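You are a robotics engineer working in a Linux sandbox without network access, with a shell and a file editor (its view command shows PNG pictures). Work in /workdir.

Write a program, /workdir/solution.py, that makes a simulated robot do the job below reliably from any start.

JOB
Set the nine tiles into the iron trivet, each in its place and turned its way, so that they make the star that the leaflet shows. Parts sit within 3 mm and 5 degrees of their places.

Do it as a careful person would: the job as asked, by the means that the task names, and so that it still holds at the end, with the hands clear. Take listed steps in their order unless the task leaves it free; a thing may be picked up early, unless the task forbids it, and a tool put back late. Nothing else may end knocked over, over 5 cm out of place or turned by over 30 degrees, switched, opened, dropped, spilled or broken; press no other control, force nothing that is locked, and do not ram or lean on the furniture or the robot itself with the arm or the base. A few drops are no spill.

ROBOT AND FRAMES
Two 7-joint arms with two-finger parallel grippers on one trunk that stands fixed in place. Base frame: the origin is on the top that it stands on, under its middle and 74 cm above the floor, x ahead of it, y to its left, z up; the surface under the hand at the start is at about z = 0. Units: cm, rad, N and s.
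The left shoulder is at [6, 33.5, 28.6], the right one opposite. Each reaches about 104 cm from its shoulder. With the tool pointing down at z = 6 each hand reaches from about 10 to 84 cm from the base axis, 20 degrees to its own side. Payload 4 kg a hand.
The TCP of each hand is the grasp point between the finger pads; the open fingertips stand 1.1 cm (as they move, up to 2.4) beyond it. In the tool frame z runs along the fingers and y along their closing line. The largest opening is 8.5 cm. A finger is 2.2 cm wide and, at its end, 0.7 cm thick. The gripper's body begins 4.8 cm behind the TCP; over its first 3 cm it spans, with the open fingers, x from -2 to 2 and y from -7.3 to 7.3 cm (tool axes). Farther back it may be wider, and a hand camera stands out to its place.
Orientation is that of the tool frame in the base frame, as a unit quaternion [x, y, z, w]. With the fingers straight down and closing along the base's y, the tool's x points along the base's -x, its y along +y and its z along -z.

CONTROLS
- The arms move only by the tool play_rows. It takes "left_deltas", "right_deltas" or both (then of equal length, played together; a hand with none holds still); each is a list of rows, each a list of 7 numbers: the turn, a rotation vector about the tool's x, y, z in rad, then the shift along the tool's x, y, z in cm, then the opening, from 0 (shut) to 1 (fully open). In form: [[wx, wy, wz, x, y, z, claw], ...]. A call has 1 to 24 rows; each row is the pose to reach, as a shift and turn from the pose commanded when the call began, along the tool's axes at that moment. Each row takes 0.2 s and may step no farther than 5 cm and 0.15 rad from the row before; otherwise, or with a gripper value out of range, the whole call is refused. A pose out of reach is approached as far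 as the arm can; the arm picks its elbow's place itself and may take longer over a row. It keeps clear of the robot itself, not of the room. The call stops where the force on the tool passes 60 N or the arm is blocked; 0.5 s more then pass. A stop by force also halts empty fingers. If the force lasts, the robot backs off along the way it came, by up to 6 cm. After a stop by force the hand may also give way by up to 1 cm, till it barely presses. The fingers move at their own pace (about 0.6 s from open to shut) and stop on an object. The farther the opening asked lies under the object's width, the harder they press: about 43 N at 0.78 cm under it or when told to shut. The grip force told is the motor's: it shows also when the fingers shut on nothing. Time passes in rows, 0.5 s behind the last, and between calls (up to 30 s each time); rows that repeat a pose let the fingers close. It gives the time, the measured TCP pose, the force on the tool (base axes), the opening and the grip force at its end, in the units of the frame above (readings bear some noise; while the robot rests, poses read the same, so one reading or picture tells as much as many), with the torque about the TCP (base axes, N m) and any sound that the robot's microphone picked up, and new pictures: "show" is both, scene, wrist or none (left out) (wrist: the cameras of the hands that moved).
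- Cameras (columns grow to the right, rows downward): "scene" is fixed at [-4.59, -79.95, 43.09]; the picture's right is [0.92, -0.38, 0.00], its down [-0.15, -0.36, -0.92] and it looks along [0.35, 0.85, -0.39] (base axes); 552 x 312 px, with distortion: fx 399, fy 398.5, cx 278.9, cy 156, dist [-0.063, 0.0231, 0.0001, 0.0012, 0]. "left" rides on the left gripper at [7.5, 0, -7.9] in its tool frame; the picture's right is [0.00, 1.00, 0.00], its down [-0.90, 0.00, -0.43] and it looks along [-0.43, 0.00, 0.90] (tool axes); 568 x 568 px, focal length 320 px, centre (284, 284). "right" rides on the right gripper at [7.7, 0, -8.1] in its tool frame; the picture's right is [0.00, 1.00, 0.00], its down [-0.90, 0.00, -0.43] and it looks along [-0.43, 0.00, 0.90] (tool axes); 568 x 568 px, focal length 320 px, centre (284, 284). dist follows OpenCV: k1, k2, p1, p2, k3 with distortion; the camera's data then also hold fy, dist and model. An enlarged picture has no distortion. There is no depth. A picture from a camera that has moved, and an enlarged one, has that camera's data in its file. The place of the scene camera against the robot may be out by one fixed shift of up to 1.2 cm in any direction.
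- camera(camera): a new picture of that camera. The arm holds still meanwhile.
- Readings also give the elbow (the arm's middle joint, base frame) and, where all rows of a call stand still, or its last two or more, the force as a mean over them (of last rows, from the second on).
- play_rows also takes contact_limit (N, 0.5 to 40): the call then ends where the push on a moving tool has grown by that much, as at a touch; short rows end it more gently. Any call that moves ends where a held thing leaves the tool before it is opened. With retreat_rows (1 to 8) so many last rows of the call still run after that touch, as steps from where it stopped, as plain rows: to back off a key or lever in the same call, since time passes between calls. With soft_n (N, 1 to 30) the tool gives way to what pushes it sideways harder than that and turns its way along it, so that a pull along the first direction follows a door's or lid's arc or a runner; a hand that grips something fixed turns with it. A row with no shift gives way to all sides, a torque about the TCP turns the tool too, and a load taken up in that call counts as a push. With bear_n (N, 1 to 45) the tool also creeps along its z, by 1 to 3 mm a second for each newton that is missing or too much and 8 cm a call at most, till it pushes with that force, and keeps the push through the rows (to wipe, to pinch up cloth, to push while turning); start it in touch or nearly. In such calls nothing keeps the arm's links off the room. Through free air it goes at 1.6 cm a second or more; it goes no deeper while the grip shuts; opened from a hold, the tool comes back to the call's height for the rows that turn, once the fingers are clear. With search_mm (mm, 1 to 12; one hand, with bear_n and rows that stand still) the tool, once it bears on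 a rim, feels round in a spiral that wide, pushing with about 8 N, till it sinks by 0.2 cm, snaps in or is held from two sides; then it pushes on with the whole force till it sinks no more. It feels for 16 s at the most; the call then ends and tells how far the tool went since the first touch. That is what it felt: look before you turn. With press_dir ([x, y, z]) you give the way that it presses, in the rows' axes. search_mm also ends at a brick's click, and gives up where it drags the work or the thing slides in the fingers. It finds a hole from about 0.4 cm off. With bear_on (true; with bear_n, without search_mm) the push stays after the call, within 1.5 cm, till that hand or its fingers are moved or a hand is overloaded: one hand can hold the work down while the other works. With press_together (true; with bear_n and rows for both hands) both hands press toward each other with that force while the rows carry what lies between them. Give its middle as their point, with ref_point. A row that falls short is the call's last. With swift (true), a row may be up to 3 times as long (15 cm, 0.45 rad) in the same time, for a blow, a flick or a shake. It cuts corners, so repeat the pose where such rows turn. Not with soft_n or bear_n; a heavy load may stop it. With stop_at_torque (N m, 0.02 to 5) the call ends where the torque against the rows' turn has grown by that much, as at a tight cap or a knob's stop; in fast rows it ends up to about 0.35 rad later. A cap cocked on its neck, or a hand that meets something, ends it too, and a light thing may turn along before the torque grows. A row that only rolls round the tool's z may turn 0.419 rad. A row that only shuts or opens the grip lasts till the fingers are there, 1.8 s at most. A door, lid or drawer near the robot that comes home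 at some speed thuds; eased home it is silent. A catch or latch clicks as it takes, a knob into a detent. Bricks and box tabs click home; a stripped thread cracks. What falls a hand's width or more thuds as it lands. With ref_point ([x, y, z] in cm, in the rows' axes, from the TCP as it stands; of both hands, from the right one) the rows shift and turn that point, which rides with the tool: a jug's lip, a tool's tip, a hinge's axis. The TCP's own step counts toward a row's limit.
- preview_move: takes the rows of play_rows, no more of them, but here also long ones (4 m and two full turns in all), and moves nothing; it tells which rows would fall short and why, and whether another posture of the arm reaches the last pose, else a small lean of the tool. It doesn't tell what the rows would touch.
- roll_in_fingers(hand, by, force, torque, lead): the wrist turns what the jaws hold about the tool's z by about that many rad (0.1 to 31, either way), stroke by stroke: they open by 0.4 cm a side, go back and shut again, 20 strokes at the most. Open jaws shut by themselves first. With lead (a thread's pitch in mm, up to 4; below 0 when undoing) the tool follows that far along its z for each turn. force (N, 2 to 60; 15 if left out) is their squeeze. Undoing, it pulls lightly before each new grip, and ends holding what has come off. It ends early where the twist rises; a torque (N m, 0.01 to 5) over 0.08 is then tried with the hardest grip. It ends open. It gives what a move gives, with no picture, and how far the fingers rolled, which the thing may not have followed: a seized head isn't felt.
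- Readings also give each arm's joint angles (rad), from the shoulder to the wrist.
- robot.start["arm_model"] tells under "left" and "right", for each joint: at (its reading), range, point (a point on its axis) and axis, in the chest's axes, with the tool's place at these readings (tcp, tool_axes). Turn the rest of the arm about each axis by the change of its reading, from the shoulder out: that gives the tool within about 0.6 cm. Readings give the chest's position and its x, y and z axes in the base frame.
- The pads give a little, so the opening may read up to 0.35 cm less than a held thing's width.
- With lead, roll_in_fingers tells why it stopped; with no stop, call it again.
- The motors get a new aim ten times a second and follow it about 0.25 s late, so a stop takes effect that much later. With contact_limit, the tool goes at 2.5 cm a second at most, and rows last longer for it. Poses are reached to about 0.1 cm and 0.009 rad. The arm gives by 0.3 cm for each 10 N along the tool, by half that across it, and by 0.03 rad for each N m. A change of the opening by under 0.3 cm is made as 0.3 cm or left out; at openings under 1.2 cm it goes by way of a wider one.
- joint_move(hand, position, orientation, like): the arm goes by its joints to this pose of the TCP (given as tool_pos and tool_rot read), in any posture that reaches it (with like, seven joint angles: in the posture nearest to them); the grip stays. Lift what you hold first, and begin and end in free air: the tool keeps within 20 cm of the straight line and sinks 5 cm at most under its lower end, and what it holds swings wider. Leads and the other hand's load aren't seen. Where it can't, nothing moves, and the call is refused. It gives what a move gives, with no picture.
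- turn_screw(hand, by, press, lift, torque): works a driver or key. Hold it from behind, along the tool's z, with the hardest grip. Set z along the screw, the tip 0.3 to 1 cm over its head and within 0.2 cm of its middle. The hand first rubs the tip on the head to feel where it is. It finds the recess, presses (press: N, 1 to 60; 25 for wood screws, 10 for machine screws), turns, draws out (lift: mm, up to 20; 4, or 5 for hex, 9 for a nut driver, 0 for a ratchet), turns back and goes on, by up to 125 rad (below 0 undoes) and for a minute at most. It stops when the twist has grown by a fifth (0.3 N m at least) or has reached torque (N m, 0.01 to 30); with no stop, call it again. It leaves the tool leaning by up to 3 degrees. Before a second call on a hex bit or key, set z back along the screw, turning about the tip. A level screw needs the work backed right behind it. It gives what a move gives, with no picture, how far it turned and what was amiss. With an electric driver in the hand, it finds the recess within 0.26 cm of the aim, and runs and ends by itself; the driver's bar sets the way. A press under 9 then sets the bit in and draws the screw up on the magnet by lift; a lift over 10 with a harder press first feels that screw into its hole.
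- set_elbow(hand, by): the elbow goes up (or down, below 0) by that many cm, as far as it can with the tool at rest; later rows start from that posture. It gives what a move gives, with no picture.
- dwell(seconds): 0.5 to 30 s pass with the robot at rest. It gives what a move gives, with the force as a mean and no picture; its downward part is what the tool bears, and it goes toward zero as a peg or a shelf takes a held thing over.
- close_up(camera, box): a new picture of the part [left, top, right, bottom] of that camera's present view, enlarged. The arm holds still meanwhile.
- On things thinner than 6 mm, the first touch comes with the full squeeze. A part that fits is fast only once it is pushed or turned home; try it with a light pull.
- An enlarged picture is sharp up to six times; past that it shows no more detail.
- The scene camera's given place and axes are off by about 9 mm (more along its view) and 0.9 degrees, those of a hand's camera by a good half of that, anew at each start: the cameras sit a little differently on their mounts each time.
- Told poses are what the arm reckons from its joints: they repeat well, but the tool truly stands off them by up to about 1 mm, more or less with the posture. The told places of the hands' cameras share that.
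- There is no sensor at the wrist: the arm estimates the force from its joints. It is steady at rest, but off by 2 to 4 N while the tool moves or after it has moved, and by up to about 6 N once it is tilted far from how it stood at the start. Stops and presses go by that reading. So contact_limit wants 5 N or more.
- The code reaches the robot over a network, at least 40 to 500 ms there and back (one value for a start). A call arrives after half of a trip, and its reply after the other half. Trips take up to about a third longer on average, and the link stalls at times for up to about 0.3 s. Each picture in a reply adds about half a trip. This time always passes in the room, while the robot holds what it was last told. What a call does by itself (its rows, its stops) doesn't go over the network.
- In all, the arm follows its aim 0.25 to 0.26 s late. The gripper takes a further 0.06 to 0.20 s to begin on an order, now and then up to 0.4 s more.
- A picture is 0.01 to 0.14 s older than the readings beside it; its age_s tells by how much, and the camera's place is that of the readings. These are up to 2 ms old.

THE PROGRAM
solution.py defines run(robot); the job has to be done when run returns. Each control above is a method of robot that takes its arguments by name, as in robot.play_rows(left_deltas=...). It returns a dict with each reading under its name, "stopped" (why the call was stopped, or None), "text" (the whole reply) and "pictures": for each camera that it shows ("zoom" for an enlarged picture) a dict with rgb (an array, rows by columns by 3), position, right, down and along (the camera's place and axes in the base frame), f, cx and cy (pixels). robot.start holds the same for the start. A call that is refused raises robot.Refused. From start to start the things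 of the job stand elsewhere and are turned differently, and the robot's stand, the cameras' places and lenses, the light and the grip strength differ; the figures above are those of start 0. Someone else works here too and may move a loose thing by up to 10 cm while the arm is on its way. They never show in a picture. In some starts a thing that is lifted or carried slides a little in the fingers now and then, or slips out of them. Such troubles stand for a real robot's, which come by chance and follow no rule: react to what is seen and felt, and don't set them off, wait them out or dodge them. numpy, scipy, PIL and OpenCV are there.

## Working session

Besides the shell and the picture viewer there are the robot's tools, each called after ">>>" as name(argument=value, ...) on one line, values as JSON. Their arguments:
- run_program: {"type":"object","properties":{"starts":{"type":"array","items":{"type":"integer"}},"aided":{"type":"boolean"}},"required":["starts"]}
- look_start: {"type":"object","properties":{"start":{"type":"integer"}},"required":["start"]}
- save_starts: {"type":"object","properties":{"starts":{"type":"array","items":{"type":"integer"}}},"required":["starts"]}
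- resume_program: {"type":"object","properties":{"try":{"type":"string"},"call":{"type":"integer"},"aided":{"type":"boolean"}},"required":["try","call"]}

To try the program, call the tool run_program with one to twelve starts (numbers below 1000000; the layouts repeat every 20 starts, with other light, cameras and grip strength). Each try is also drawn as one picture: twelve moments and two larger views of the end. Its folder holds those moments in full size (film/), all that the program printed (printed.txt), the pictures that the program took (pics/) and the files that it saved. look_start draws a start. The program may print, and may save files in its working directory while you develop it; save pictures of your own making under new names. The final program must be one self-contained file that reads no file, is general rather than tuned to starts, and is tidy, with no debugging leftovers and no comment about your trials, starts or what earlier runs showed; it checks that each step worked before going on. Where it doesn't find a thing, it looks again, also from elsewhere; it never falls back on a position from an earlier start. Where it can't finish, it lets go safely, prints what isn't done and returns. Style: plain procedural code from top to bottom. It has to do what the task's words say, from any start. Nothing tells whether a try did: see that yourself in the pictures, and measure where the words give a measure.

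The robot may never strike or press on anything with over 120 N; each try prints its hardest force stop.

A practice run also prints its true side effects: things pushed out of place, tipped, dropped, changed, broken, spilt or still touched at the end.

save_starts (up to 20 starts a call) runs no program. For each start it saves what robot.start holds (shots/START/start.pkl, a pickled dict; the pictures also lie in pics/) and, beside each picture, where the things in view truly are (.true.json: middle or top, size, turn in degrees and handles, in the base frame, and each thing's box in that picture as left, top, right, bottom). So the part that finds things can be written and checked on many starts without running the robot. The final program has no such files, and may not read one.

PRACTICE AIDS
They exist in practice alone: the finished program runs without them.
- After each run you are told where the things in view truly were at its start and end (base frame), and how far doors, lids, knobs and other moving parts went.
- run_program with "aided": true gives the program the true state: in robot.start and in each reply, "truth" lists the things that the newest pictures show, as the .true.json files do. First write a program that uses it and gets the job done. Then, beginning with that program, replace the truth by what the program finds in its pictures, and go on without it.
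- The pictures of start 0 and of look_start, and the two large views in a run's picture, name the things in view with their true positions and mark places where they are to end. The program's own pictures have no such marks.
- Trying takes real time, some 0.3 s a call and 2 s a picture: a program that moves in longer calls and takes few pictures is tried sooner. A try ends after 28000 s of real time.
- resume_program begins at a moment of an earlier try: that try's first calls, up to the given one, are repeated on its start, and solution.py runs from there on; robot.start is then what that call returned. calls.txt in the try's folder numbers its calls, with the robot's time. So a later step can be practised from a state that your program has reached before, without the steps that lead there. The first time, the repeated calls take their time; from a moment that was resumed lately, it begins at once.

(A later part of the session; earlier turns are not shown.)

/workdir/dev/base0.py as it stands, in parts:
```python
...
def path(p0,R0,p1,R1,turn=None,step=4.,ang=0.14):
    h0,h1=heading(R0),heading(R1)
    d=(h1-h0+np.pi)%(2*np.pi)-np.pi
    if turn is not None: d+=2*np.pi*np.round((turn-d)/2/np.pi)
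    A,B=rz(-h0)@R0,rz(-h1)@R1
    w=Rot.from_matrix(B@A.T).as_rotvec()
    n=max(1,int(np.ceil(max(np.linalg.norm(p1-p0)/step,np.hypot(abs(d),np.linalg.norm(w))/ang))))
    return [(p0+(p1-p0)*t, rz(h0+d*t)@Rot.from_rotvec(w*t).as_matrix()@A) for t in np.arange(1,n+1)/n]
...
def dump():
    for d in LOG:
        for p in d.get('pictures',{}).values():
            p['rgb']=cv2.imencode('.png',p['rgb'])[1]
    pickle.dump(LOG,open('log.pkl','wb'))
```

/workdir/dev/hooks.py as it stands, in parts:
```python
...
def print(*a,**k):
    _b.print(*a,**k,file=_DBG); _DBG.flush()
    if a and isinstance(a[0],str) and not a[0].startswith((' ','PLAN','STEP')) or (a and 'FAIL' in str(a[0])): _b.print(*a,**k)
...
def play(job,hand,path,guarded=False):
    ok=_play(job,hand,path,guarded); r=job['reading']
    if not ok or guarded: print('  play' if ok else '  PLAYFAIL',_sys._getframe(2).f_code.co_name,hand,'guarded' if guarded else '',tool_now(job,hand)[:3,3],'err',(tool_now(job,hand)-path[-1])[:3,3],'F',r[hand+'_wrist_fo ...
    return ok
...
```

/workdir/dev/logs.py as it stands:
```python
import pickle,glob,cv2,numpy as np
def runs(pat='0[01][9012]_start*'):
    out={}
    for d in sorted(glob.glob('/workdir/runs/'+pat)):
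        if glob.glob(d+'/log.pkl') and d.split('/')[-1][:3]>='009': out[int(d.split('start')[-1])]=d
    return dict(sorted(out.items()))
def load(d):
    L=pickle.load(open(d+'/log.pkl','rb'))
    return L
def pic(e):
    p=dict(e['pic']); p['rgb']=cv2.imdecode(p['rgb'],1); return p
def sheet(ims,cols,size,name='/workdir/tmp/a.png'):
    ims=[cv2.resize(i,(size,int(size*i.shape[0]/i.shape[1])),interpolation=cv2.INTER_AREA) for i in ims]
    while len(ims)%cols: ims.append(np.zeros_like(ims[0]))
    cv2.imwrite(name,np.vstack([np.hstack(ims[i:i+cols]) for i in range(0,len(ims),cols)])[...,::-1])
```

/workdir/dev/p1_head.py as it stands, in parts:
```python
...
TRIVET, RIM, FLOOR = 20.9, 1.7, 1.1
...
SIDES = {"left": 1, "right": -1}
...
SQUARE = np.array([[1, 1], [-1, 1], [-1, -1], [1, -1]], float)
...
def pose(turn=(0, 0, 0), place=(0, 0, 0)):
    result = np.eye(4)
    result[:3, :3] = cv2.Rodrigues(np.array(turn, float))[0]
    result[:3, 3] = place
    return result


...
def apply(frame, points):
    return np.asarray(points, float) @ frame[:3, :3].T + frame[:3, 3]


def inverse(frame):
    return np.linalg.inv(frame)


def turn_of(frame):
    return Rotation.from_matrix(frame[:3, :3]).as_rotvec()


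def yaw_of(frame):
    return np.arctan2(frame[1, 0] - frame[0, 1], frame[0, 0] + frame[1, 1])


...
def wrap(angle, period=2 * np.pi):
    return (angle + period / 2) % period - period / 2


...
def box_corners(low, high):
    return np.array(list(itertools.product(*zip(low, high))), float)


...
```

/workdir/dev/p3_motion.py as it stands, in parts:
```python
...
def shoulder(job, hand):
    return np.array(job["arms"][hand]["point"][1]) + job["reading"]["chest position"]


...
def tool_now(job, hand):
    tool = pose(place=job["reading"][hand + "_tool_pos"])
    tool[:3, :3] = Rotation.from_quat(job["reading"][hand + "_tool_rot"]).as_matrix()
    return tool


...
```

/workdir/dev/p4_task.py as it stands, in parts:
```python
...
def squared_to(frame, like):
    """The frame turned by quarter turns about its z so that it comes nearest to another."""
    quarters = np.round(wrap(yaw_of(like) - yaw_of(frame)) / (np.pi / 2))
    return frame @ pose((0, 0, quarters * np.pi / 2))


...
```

View /workdir/tmp/a.png

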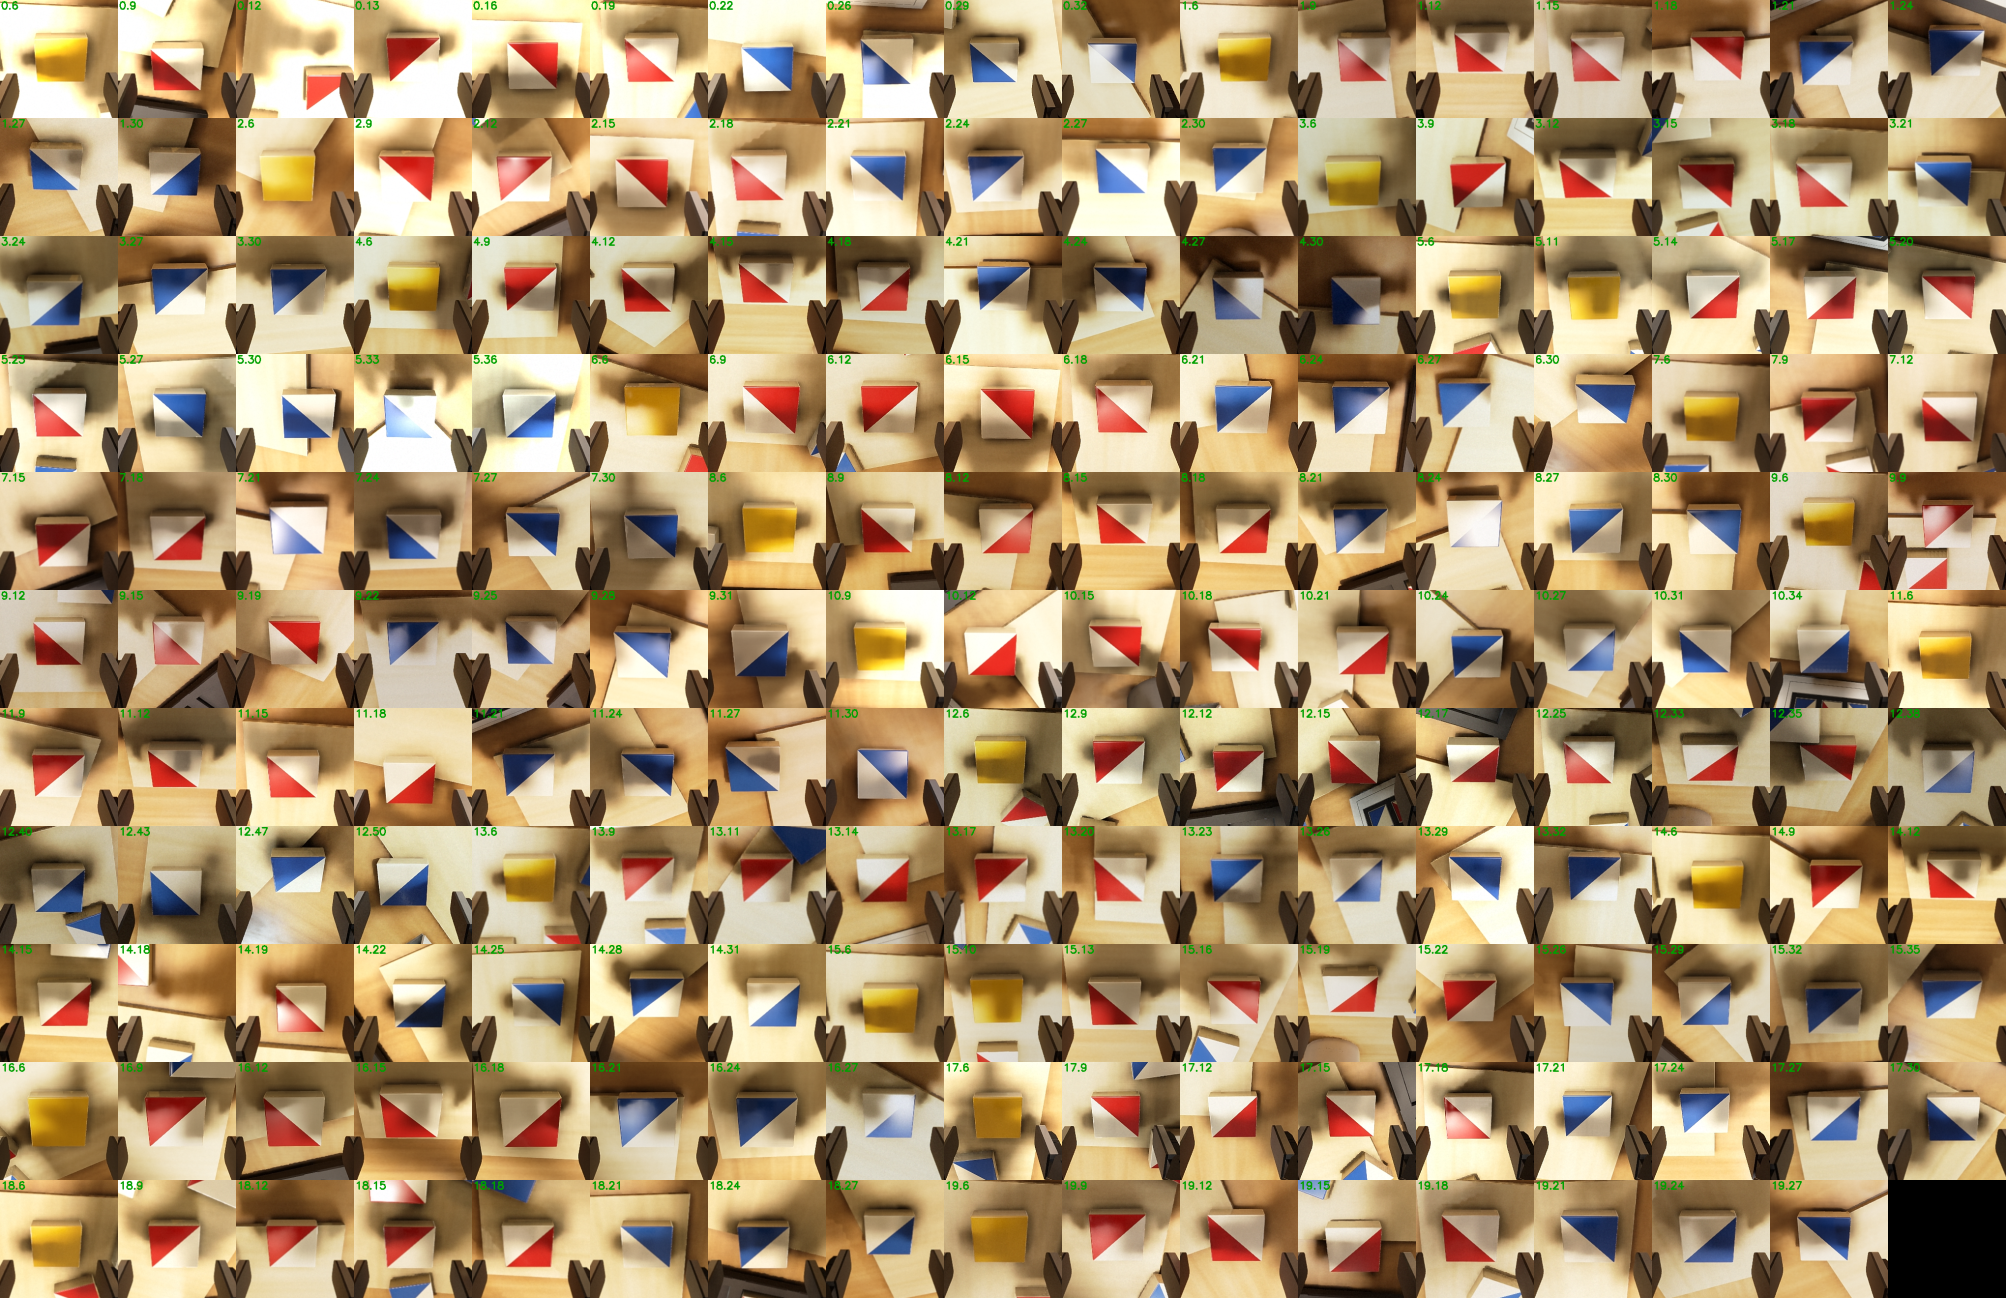

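View /workdir/tmp/b.png

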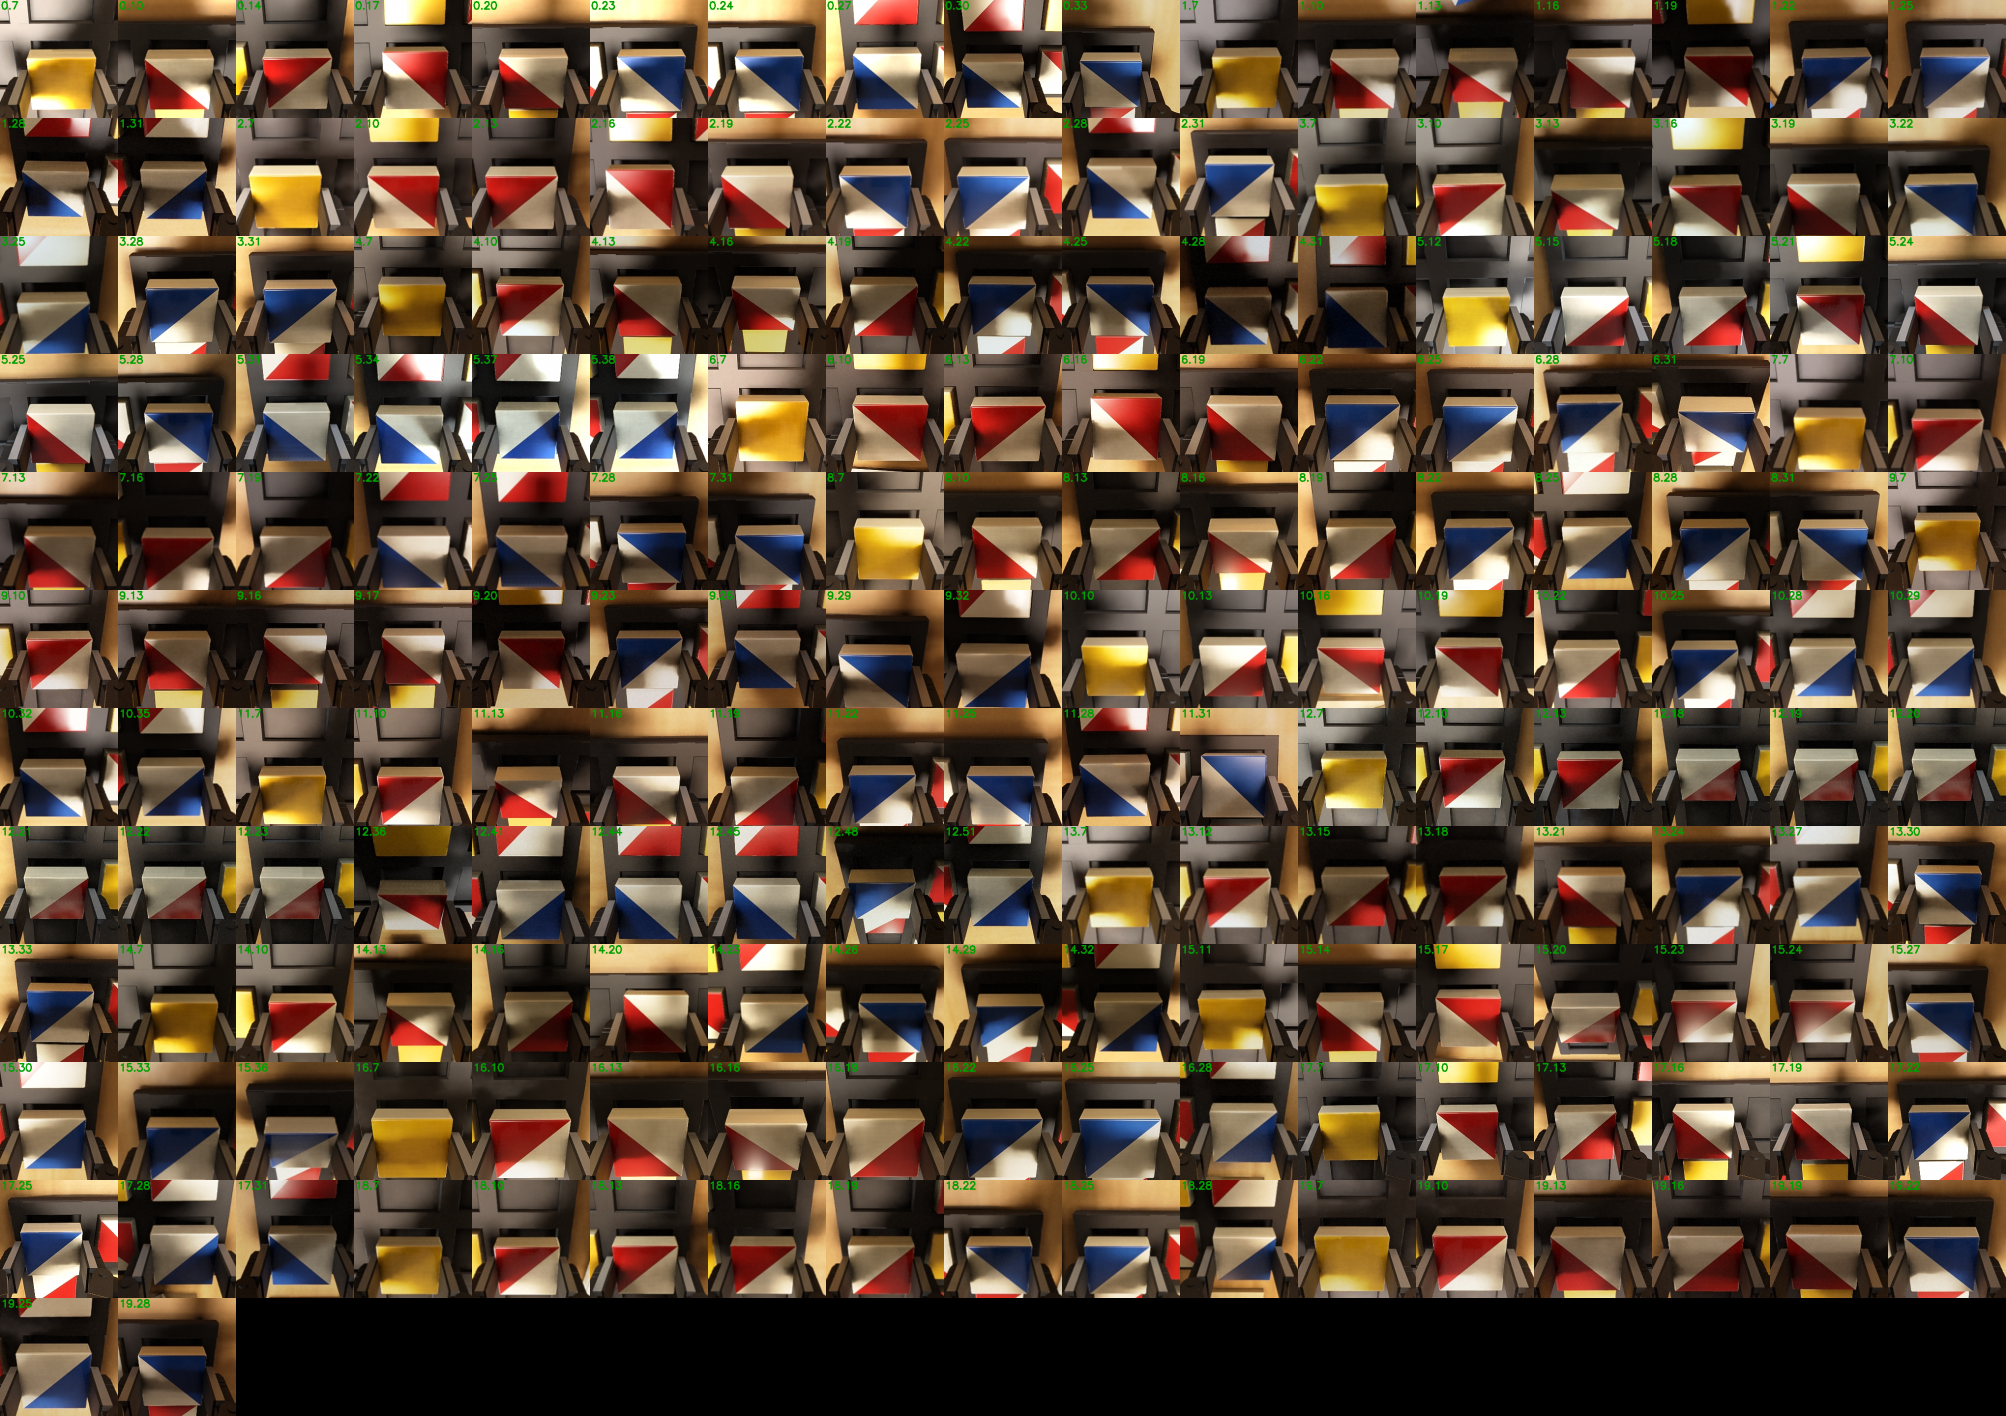

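```bash
cd /workdir && cat > dev/p2a.py <<'E'
# ---------------------------------------------------------------- pictures and edges

def make_view(job, hand, picture):
    told = np.eye(4)
    told[:3] = np.transpose([picture[key] for key in ("right", "down", "along", "position")])
    view = {"hand": hand, "told": told, "tool": tool_now(job, hand),
            "opening": job["reading"][hand + "_gripper_width"], "f": picture["f"],
            "centre": np.array([picture["cx"], picture["cy"]]) - 0.5,
            "rgb": cv2.GaussianBlur(picture["rgb"].astype(np.float32), (0, 0), 0.7)}
    return remounted(job, view)


def remounted(job, view):
    """The view with the camera's corrected pose and a mask of what the hand leaves clear."""
    view = {**view, "eye": view["told"] @ job["mount"][view["hand"]]}
    view["clear"] = np.ones(view["rgb"].shape[:2], np.float32)
    inner = view["opening"] / 2 - 0.15
    parts = [((-1.3, inner, -2.6), (1.3, inner + 1.2, 2.5)),
             ((-2.0, inner - 0.6, -6.0), (2.0, inner + 2.6, -1.6)),
             ((-2.6, 0, -7.0), (2.6, 8.0, -4.0))]
    for (low, high), way in itertools.product(parts, (1, -1)):
        cover(view, view["clear"], apply(view["tool"], box_corners(low, high) * (1, way, 1)))
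    return view


def project(view, points):
    local = apply(inverse(view["eye"]), points)
    return local[..., :2] / np.maximum(local[..., 2:], 0.5) * view["f"] + view["centre"]


def on_level(view, pixels, height):
    """The points at a height that are seen at these pixels."""
    flat = (np.asarray(pixels, float) - view["centre"]) / view["f"]
    rays = np.insert(flat, 2, 1, axis=-1) @ view["eye"][:3, :3].T
    return view["eye"][:3, 3] + rays * (height - view["eye"][2, 3]) / np.minimum(rays[..., 2:], -0.1)


def cover(view, mask, points):
    """Clears the part of a mask that the hull of these points hides."""
    cv2.fillConvexPoly(mask, cv2.convexHull(np.int32(np.round(project(view, points)))), 0)


def sample(image, pixels):
    flat = np.float32(pixels).reshape(-1, pixels.shape[-2], 2)
    values = cv2.remap(image, flat, None, cv2.INTER_LINEAR)
    return values.reshape(pixels.shape[:-1] + image.shape[2:])


def pieces(start, end, count, trim, tint=(0, 0, 0)):
    """Cuts an edge into rows of start, end and tint. Toward the edge's left, the logarithms of
    red, green and blue weighted by the tint must rise; with no tint, any change counts."""
    start, end = np.array(start, float), np.array(end, float)
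    spare = (end - start) * trim / np.linalg.norm(end - start)
    cuts = np.linspace(start + spare, end - spare, count + 1)
    return [np.array([first, second, tint]) for first, second in zip(cuts, cuts[1:])]


def edge_profiles(view, frame, edges, reach):
    """How strong an edge shows at each half pixel across these pieces, and which are in sight."""
    ends = project(view, apply(frame, edges[:, :2]))
    along = ends[:, 1] - ends[:, 0]
    normals = along[:, ::-1] * (1, -1) / (np.linalg.norm(along, axis=1, keepdims=True) + 1e-9)
    offsets = np.arange(-reach, reach + 0.1, 0.5)
    middles = ends[:, None, 0] + along[:, None] * np.linspace(0.06, 0.94, 8)[:, None]
    across = np.arange(-reach - 1, reach + 1.1, 0.5)
    grid = middles[:, None] + across[:, None, None] * normals[:, None, None]
    colours = sample(view["rgb"], grid).mean(2)
    clear = sample(view["clear"], grid).min(2) > 0.99
    slope = colours[:, 4:] - colours[:, :-4]
    shade = cv2.blur(colours, (17, 1), borderType=cv2.BORDER_REPLICATE)[:, 2:-2] + 12
    tints = edges[:, None, 2]
    strength = np.where(tints.any(-1), np.sum(slope / shade * tints, -1),
                        np.linalg.norm(slope / shade, axis=-1))
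    strength *= clear[:, 4:] & clear[:, :-4]
    return ends.mean(1), normals, offsets, strength, clear[:, len(across) // 2]


def find_edges(view, frame, edges, reach):
    """For each piece: its middle, the line on which the picture shows it, and a weight."""
    middles, normals, offsets, strength, seen = edge_profiles(view, frame, edges, reach + 1)
    before, here, after = strength[:, :-2], strength[:, 1:-1], strength[:, 2:]
    peaks = here * ((here > before) & (here >= after) & (before * after != 0))
    best = np.argmax(peaks * np.exp(-(offsets[1:-1] / reach) ** 2), axis=1)
    before, here, after, peak = (values[np.arange(len(edges)), best]
                                 for values in (before, here, after, peaks))
    offset = offsets[best + 1] + 0.25 * (after - before) / np.maximum(2 * here - before - after, 1e-6)
    return {"points": edges[:, :2].mean(1), "normals": normals, "seen": seen,
            "levels": np.sum(middles * normals, 1) + offset,
            "weights": np.clip((peak - 0.02) / 0.15, 0, 1) * seen}


def edge_misses(view, frame, found):
    pixels = project(view, apply(frame, found["points"]))
    return np.sum(pixels * found["normals"], 1) - found["levels"]


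def solve(misses, weights, spreads, values, slack):
    """Robust least squares for values that are expected within their spreads of zero."""
    for _ in range(3):
        now = misses(values)
        slopes = np.transpose([(misses(values + step) - now) / 1e-4
                               for step in 1e-4 * np.eye(len(values))])
        weighted = slopes.T * weights / (1 + (now / slack) ** 2) / 0.5 ** 2
        values = values - np.linalg.solve(weighted @ slopes + np.diag(1 / np.square(spreads)),
                                          weighted @ now + values / np.square(spreads))
    return values


def fit_edges(view, guess, edges, spreads, reaches):
    """Refines a pose till the model's edges lie on the picture's. The spreads tell how far it
    may be turned about and shifted along its own axes. Also tells which pieces agree."""
    def moved(values):
        return guess @ pose(values[:3], values[3:])

    values = np.zeros(6)
    for reach in reaches:
        found = find_edges(view, moved(values), edges, reach)
        values = solve(lambda trial: edge_misses(view, moved(trial), found), found["weights"],
                       spreads, values, reach / 3)
    found["agree"] = (abs(edge_misses(view, moved(values), found)) < 1.2) & (found["weights"] > 0.2)
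    return moved(values), found


# ---------------------------------------------------------------- seeing the trivet

def trivet_outline(view, trivet):
    """The pieces of the trivet's outline against the table, eight for each side."""
    eye = apply(inverse(trivet), view["eye"][:3, 3])
    edges = []
    for first, second in zip(SQUARE, np.roll(SQUARE, -1, axis=0)):
        height = RIM if eye[:2] @ (first + second) / 2 < TRIVET / 2 else 0
        edges += pieces((*first * TRIVET / 2, height), (*second * TRIVET / 2, height), 8, 0.5,
                        (-0.6, -0.4, 0))
    return np.array(edges)


def trivet_guesses(view):
    """Poses at which a dark square frame of the trivet's size stands out from the table."""
    cell = 0.4
    line = np.arange(-110, 111) * cell
    middle = on_level(view, view["centre"], RIM)
    ground = middle + np.dstack([*np.meshgrid(line, line), np.zeros((len(line), len(line)))])
    pixels = project(view, ground)
    clear = np.float32(sample(view["clear"], pixels) > 0.99)
    red = sample(view["rgb"], pixels)[..., 0]
    light = np.clip(np.log((red + 5) / np.percentile(red[clear > 0], 80)), -1.1, -0.3) * clear
    near = np.arange(-42, 43) * cell
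    x, y = np.meshgrid(near, near)
    guesses = []
    for yaw in np.radians(np.arange(0, 90, 5)):
        out = np.maximum(abs(x * np.cos(yaw) + y * np.sin(yaw)),
                         abs(y * np.cos(yaw) - x * np.sin(yaw))) - TRIVET / 2
        means = []
        for band in (np.float32(abs(out - 0.9) < 0.6), np.float32(abs(out + 0.8) < 0.6)):
            share = cv2.filter2D(clear, -1, band / band.sum(), borderType=cv2.BORDER_CONSTANT)
            total = cv2.filter2D(light, -1, band / band.sum(), borderType=cv2.BORDER_CONSTANT)
            means.append(total / np.maximum(share, 0.01))
        score = (means[0] - means[1]) * np.clip(share / 0.3 - 1.5, 0, 1)
        row, column = np.unravel_index(np.argmax(score), score.shape)
        guesses.append((score[row, column], pose((0, 0, yaw), (*ground[row, column, :2], 0))))
    return [frame for _, frame in sorted(guesses, key=lambda guess: -guess[0])[:3]]


def find_trivet(view):
    """The trivet's pose from a view of most of its outline, or None."""
    for guess in trivet_guesses(view):
        trivet, found = fit_edges(view, guess, trivet_outline(view, guess),
                                  (0.02, 0.02, 0.1, 1.5, 1.5, 0.7), (12, 8, 4, 3))
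        agree = found["agree"].reshape(4, -1).sum(1)
        if np.sort(agree)[1] >= 3 and agree.sum() >= max(16, 0.7 * found["seen"].sum()):
            return trivet
    return None


def fit_mount(views, trivet):
    """The correction of a camera's told pose, and the trivet's pose, that explain these views."""
    def unpack(values):
        return pose(values[:3], values[3:6]), trivet @ pose((0, 0, values[6]), (*values[7:], 0))

    def misses(values):
        mount, frame = unpack(values)
        return np.concatenate([edge_misses({**view, "eye": view["told"] @ mount}, frame, found)
                               for view, found in zip(views, founds)])

    founds = []
    for view in views:
        own = squared_to(find_trivet(view), trivet)
        founds.append(find_edges(view, own, trivet_outline(view, own), 3))
    weights = np.concatenate([found["weights"] for found in founds])
    values = np.zeros(9)
    for slack in (20, 4, 1):
        values = solve(misses, weights, (0.01, 0.01, 0.01, 0.5, 0.5, 0.5, 0.1, 2, 2), values, slack)
    if np.percentile(abs(misses(values))[weights > 0.2], 70) > 1.2:
        return None, trivet
    return unpack(values)


def squared_to(frame, like):
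    """The frame turned by quarter turns about its z so that it comes nearest to another."""
    quarters = np.round(wrap(yaw_of(like) - yaw_of(frame)) / (np.pi / 2))
    return frame @ pose((0, 0, quarters * np.pi / 2))


E
cat > dev/vlib.py <<'E'
import sys,os; sys.path.insert(0,'/workdir/dev')
from logs import *
np.set_printoptions(precision=2,suppress=True,linewidth=200)
for _f in ('p1_head','p2a','p2b','p2c','p3_motion','p4_task'):
    _p=f'/workdir/dev/{_f}.py'
    if os.path.exists(_p): exec(compile(open(_p).read(),_p,'exec'))
def jview(e,mount=None):
    job=dict(e['job']); job['mount']=mount or {h:np.eye(4) for h in SIDES}
    return job,make_view(job,e['hand'],pic(e))
def true_trivet(L):
    for e in L:
        for t in e['truth'] or []:
            if t['name']=='iron trivet': return pose((0,0,np.radians(t['yaw']+90)),(*t['centre'][:2],0))
def draw(view,items,scale=2,mask=True):
    im=np.clip(view['rgb'],0,255).astype(np.uint8)
    im=cv2.resize(im,None,fx=scale,fy=scale,interpolation=cv2.INTER_CUBIC)
    if mask:
        cs,_=cv2.findContours(cv2.resize(np.uint8(view['clear']>0.5),None,fx=scale,fy=scale),cv2.RETR_LIST,cv2.CHAIN_APPROX_SIMPLE); cv2.drawContours(im,cs,-1,(255,0,255),1)
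    for frame,edges,ok in items:
        P=(project(view,apply(frame,edges[:,:2]))+.5)*scale-.5
        for k,(a,b) in enumerate(P):
            cv2.line(im,tuple(np.int32(a*16)),tuple(np.int32((a*.2+b*.8)*16)),(0,255,0) if ok is None or ok[k] else (0,200,255),1,cv2.LINE_AA,4)
    return im
E
cat > dev/t_cal.py <<'E'
from vlib import *
import time
M={}; ims=[]
for s,d in runs().items():
    L=load(d); T=true_trivet(L); M[s]={}
    out=f'{s:2d} '
    for i in (0,1):
        job,v=jview(L[i]); t0=time.time(); t=find_trivet(v)
        out+=' none ' if t is None else f' {(t-T)[:3,3]}'
    print(out,'%.2fs'%(time.time()-t0),'f',v['f'])
    for h in SIDES:
        es=[e for e in L if e['hand']==h and 'calibrate' in e['tag'][:2]]
        vs=[jview(e)[1] for e in es]; ts=[find_trivet(v) for v in vs]
        if any(t is None for t in ts): print('   FAIL',h,[t is None for t in ts]); ims+=[draw(v,[],1) for v in vs]; continue
        t=squared_to(ts[-1],T); t=pose((0,0,yaw_of(t)),(*t[:2,3],0))
        m,t=fit_mount(vs,t)
        if m is None: print('   no mount',h); continue
        M[s][h]=m
        print('    ',h,'mount',np.degrees(turn_of(m)),m[:3,3],'trivet err',(t-T)[:2,3],'%.2f'%np.degrees(wrap(yaw_of(t)-yaw_of(T))))
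        if s in(3,16): 
            for e in es:
                job,v=jview(e,{h:m}); ims.append(draw(v,[(t,trivet_outline(v,t),None)],1))
pickle.dump(M,open('/workdir/tmp/mounts.pkl','wb'))
sheet(ims[:12],4,500)
E
cd dev && python t_cal.py
```

```text
 0  [ 0.66 -1.01 -1.14] [0.12 0.13 0.1 ] 0.18s f 320.2
     left mount [-0.18  0.59  0.2 ] [ 0.59 -0.37 -1.64] trivet err [0.03 0.07] -0.30
     right mount [0.05 0.05 0.04] [-0.14 -0.19  0.04] trivet err [ 0.02 -0.01] 0.44
 1  [-0.61  0.06 -0.55] [-0.04  0.55  0.02] 0.18s f 320.2
     left mount [-0.57 -0.14 -0.09] [ 0.18  0.36 -0.45] trivet err [ 0.09 -0.03] -0.72
     right mount [-0.09 -0.09  0.03] [-0.46 -0.12 -0.01] trivet err [ 0.04 -0.02] 0.57
 2  [-0.97  0.12 -0.28] [ 0.02 -0.49  0.45] 0.18s f 320.2
     left mount [-0.56 -0.19 -0.08] [-0.08  0.7   0.02] trivet err [-0.02 -0.03] 0.32
     right mount [-0.25  0.48  0.14] [ 0.57  0.92 -0.52] trivet err [ 0.42 -0.43] 0.15
 3  [-0.84  0.25  0.45] [ 0.19 -0.64  0.42] 0.18s f 320.2
     left mount [-0.35  0.3   0.22] [-0.48  0.43  0.54] trivet err [-0.06  0.02] 0.38
   FAIL right [False, True]
 4  [ 0.53 -0.2  -0.29] [-0.25  0.11 -0.25] 0.19s f 320.2
     left mount [-0.04  0.28  0.14] [-0.08 -0.19 -0.52] trivet err [ 0.05 -0.  ] 0.24
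     right mount [-0.25 -0.18 -0.1 ] [ 0.14  0.38 -0.17] trivet err [0.07 0.02] -0.33
 5  [ 0.23 -0.02 -0.37] [ 0.03  0.06 -0.17] 0.18s f 320.2
     left mount [ 0.05 -0.2  -0.12] [ 0.19 -0.1  -0.32] trivet err [0.08 0.01] 0.14
     right mount [-0.36 -0.02 -0.  ] [-0.09 -0.39 -0.14] trivet err [ 0.05 -0.03] 1.05
 6  [-0.69 -0.46 -0.7 ] [-0.41  0.79  0.83] 0.18s f 320.2
     left mount [-0.5   0.36  0.16] [ 0.1   0.64 -0.63] trivet err [-0.03 -0.04] 0.21
   FAIL right [False, True]
 7  [ 0.25  0.43 -0.09] [0.73 0.15 0.32] 0.18s f 320.2
     left mount [-0.27 -0.16 -0.04] [-0.25 -0.22 -0.11] trivet err [0.01 0.03] 0.36
     right mount [0.23 0.13 0.07] [-0.05 -0.58  0.32] trivet err [0.   0.04] -0.35
 8  [-0.28  0.1   0.75] [-0.18 -0.    0.06] 0.19s f 320.2
   FAIL left [False, True]
     right mount [0.14 0.31 0.2 ] [-0.32  0.04  0.19] trivet err [-0.13 -0.04] 0.08
 9  [ 0.05 -0.46  0.67] [-0.2  -0.17 -0.62] 0.18s f 320.2
     left mount [ 0.18  0.01 -0.07] [ 0.5  -0.27  0.69] trivet err [-0.02  0.02] -0.36
     right mount [-0.06  0.22  0.11] [-0.03  0.45 -0.5 ] trivet err [ 0.01 -0.03] -0.06
10  [ 0.61 -0.58 -0.25] [ 0.68 -0.45 -0.36] 0.18s f 320.2
     left mount [-0.17  0.53  0.26] [-0.07 -0.05 -0.24] trivet err [-0.   -0.04] -0.67
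     right mount [ 0.19 -0.11 -0.12] [ 0.45 -0.2  -0.44] trivet err [ 0.11 -0.13] -0.19
11  [ 0.09 -0.47  0.05] [ 1.06 -0.03  0.07] 0.19s f 320.2
     left mount [0.61 0.15 0.03] [0.26 0.28 0.18] trivet err [-0.02 -0.04] -0.24
     right mount [ 0.28 -0.27 -0.16] [ 0.24 -0.85 -0.28] trivet err [ 0.05 -0.09] 0.14
12  [ 0.43  0.05 -0.11] [-0.37 -0.03 -0.52] 0.18s f 320.2
     left mount [ 0.2  -0.04 -0.01] [-0.01 -0.34 -0.13] trivet err [-0.03  0.04] -0.21
     right mount [-0.54  0.04 -0.01] [ 0.2   0.15 -0.53] trivet err [-0.03  0.05] -0.11
13  [-1.18  0.47 -0.86] [-0.71  0.09 -0.25] 0.18s f 320.2
     left mount [-0.39 -0.41 -0.18] [-0.07  0.85 -0.44] trivet err [0.01 0.07] -0.54
     right mount [-0.74 -0.16 -0.1 ] [ 0.15  0.2  -0.32] trivet err [-0.04 -0.02] 0.29
14  [ 0.67 -0.09 -0.24] [ 0.56  0.67 -0.22] 0.17s f 320.2
     left mount [-0.04  0.13  0.05] [-0.03 -0.43 -0.32] trivet err [ 0.15 -0.15] -0.70
     right mount [ 0.42 -0.41 -0.13] [-0.43 -0.07 -0.28] trivet err [ 0.14 -0.1 ] 0.35
15  [ 0.07 -0.69 -0.21] [0.68 0.43 0.58] 0.18s f 320.2
     left mount [-0.1   0.43  0.16] [ 0.34  0.05 -0.33] trivet err [0.02 0.02] -0.02
   no mount right
16  [-0.68  0.69 -0.53] [-0.61 -0.2   1.49] 0.18s f 320.2
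     left mount [-0.22 -0.34 -0.11] [-0.37  0.56 -0.31] trivet err [-0.02 -0.01] -0.17
     right mount [-0.13  0.2   0.09] [0.05 0.2  0.24] trivet err [ 0.62 -0.66] 0.16
17  [-0.28  0.71 -0.42] [ 0.21 -0.63 -1.8 ] 0.17s f 320.2
     left mount [ 0.01 -0.13  0.03] [-0.56  0.46 -0.17] trivet err [0.03 0.07] 0.15
     right mount [ 0.07  0.09 -0.05] [ 0.63  0.32 -1.67] trivet err [0.06 0.02] 0.66
18  [ 0.21  0.7  -1.3 ] [ 1.18 -0.11 -0.47] 0.17s f 320.2
     left mount [-0.32 -0.5  -0.17] [-0.39  0.06 -1.19] trivet err [-0.   -0.01] 0.27
     right mount [ 0.44 -0.01 -0.05] [ 0.27 -0.73 -0.58] trivet err [ 0.   -0.02] 0.03
19  [-0.26 -0.7   0.06] [-0.36 -0.22  0.96] 0.16s f 320.2
     left mount [-0.42  0.63  0.28] [ 0.1  -0.03 -0.18] trivet err [ 0.   -0.11] -0.49
     right mount [-0.26 -0.14 -0.12] [ 0.39 -0.06  0.91] trivet err [ 0.02 -0.02] -0.04
```

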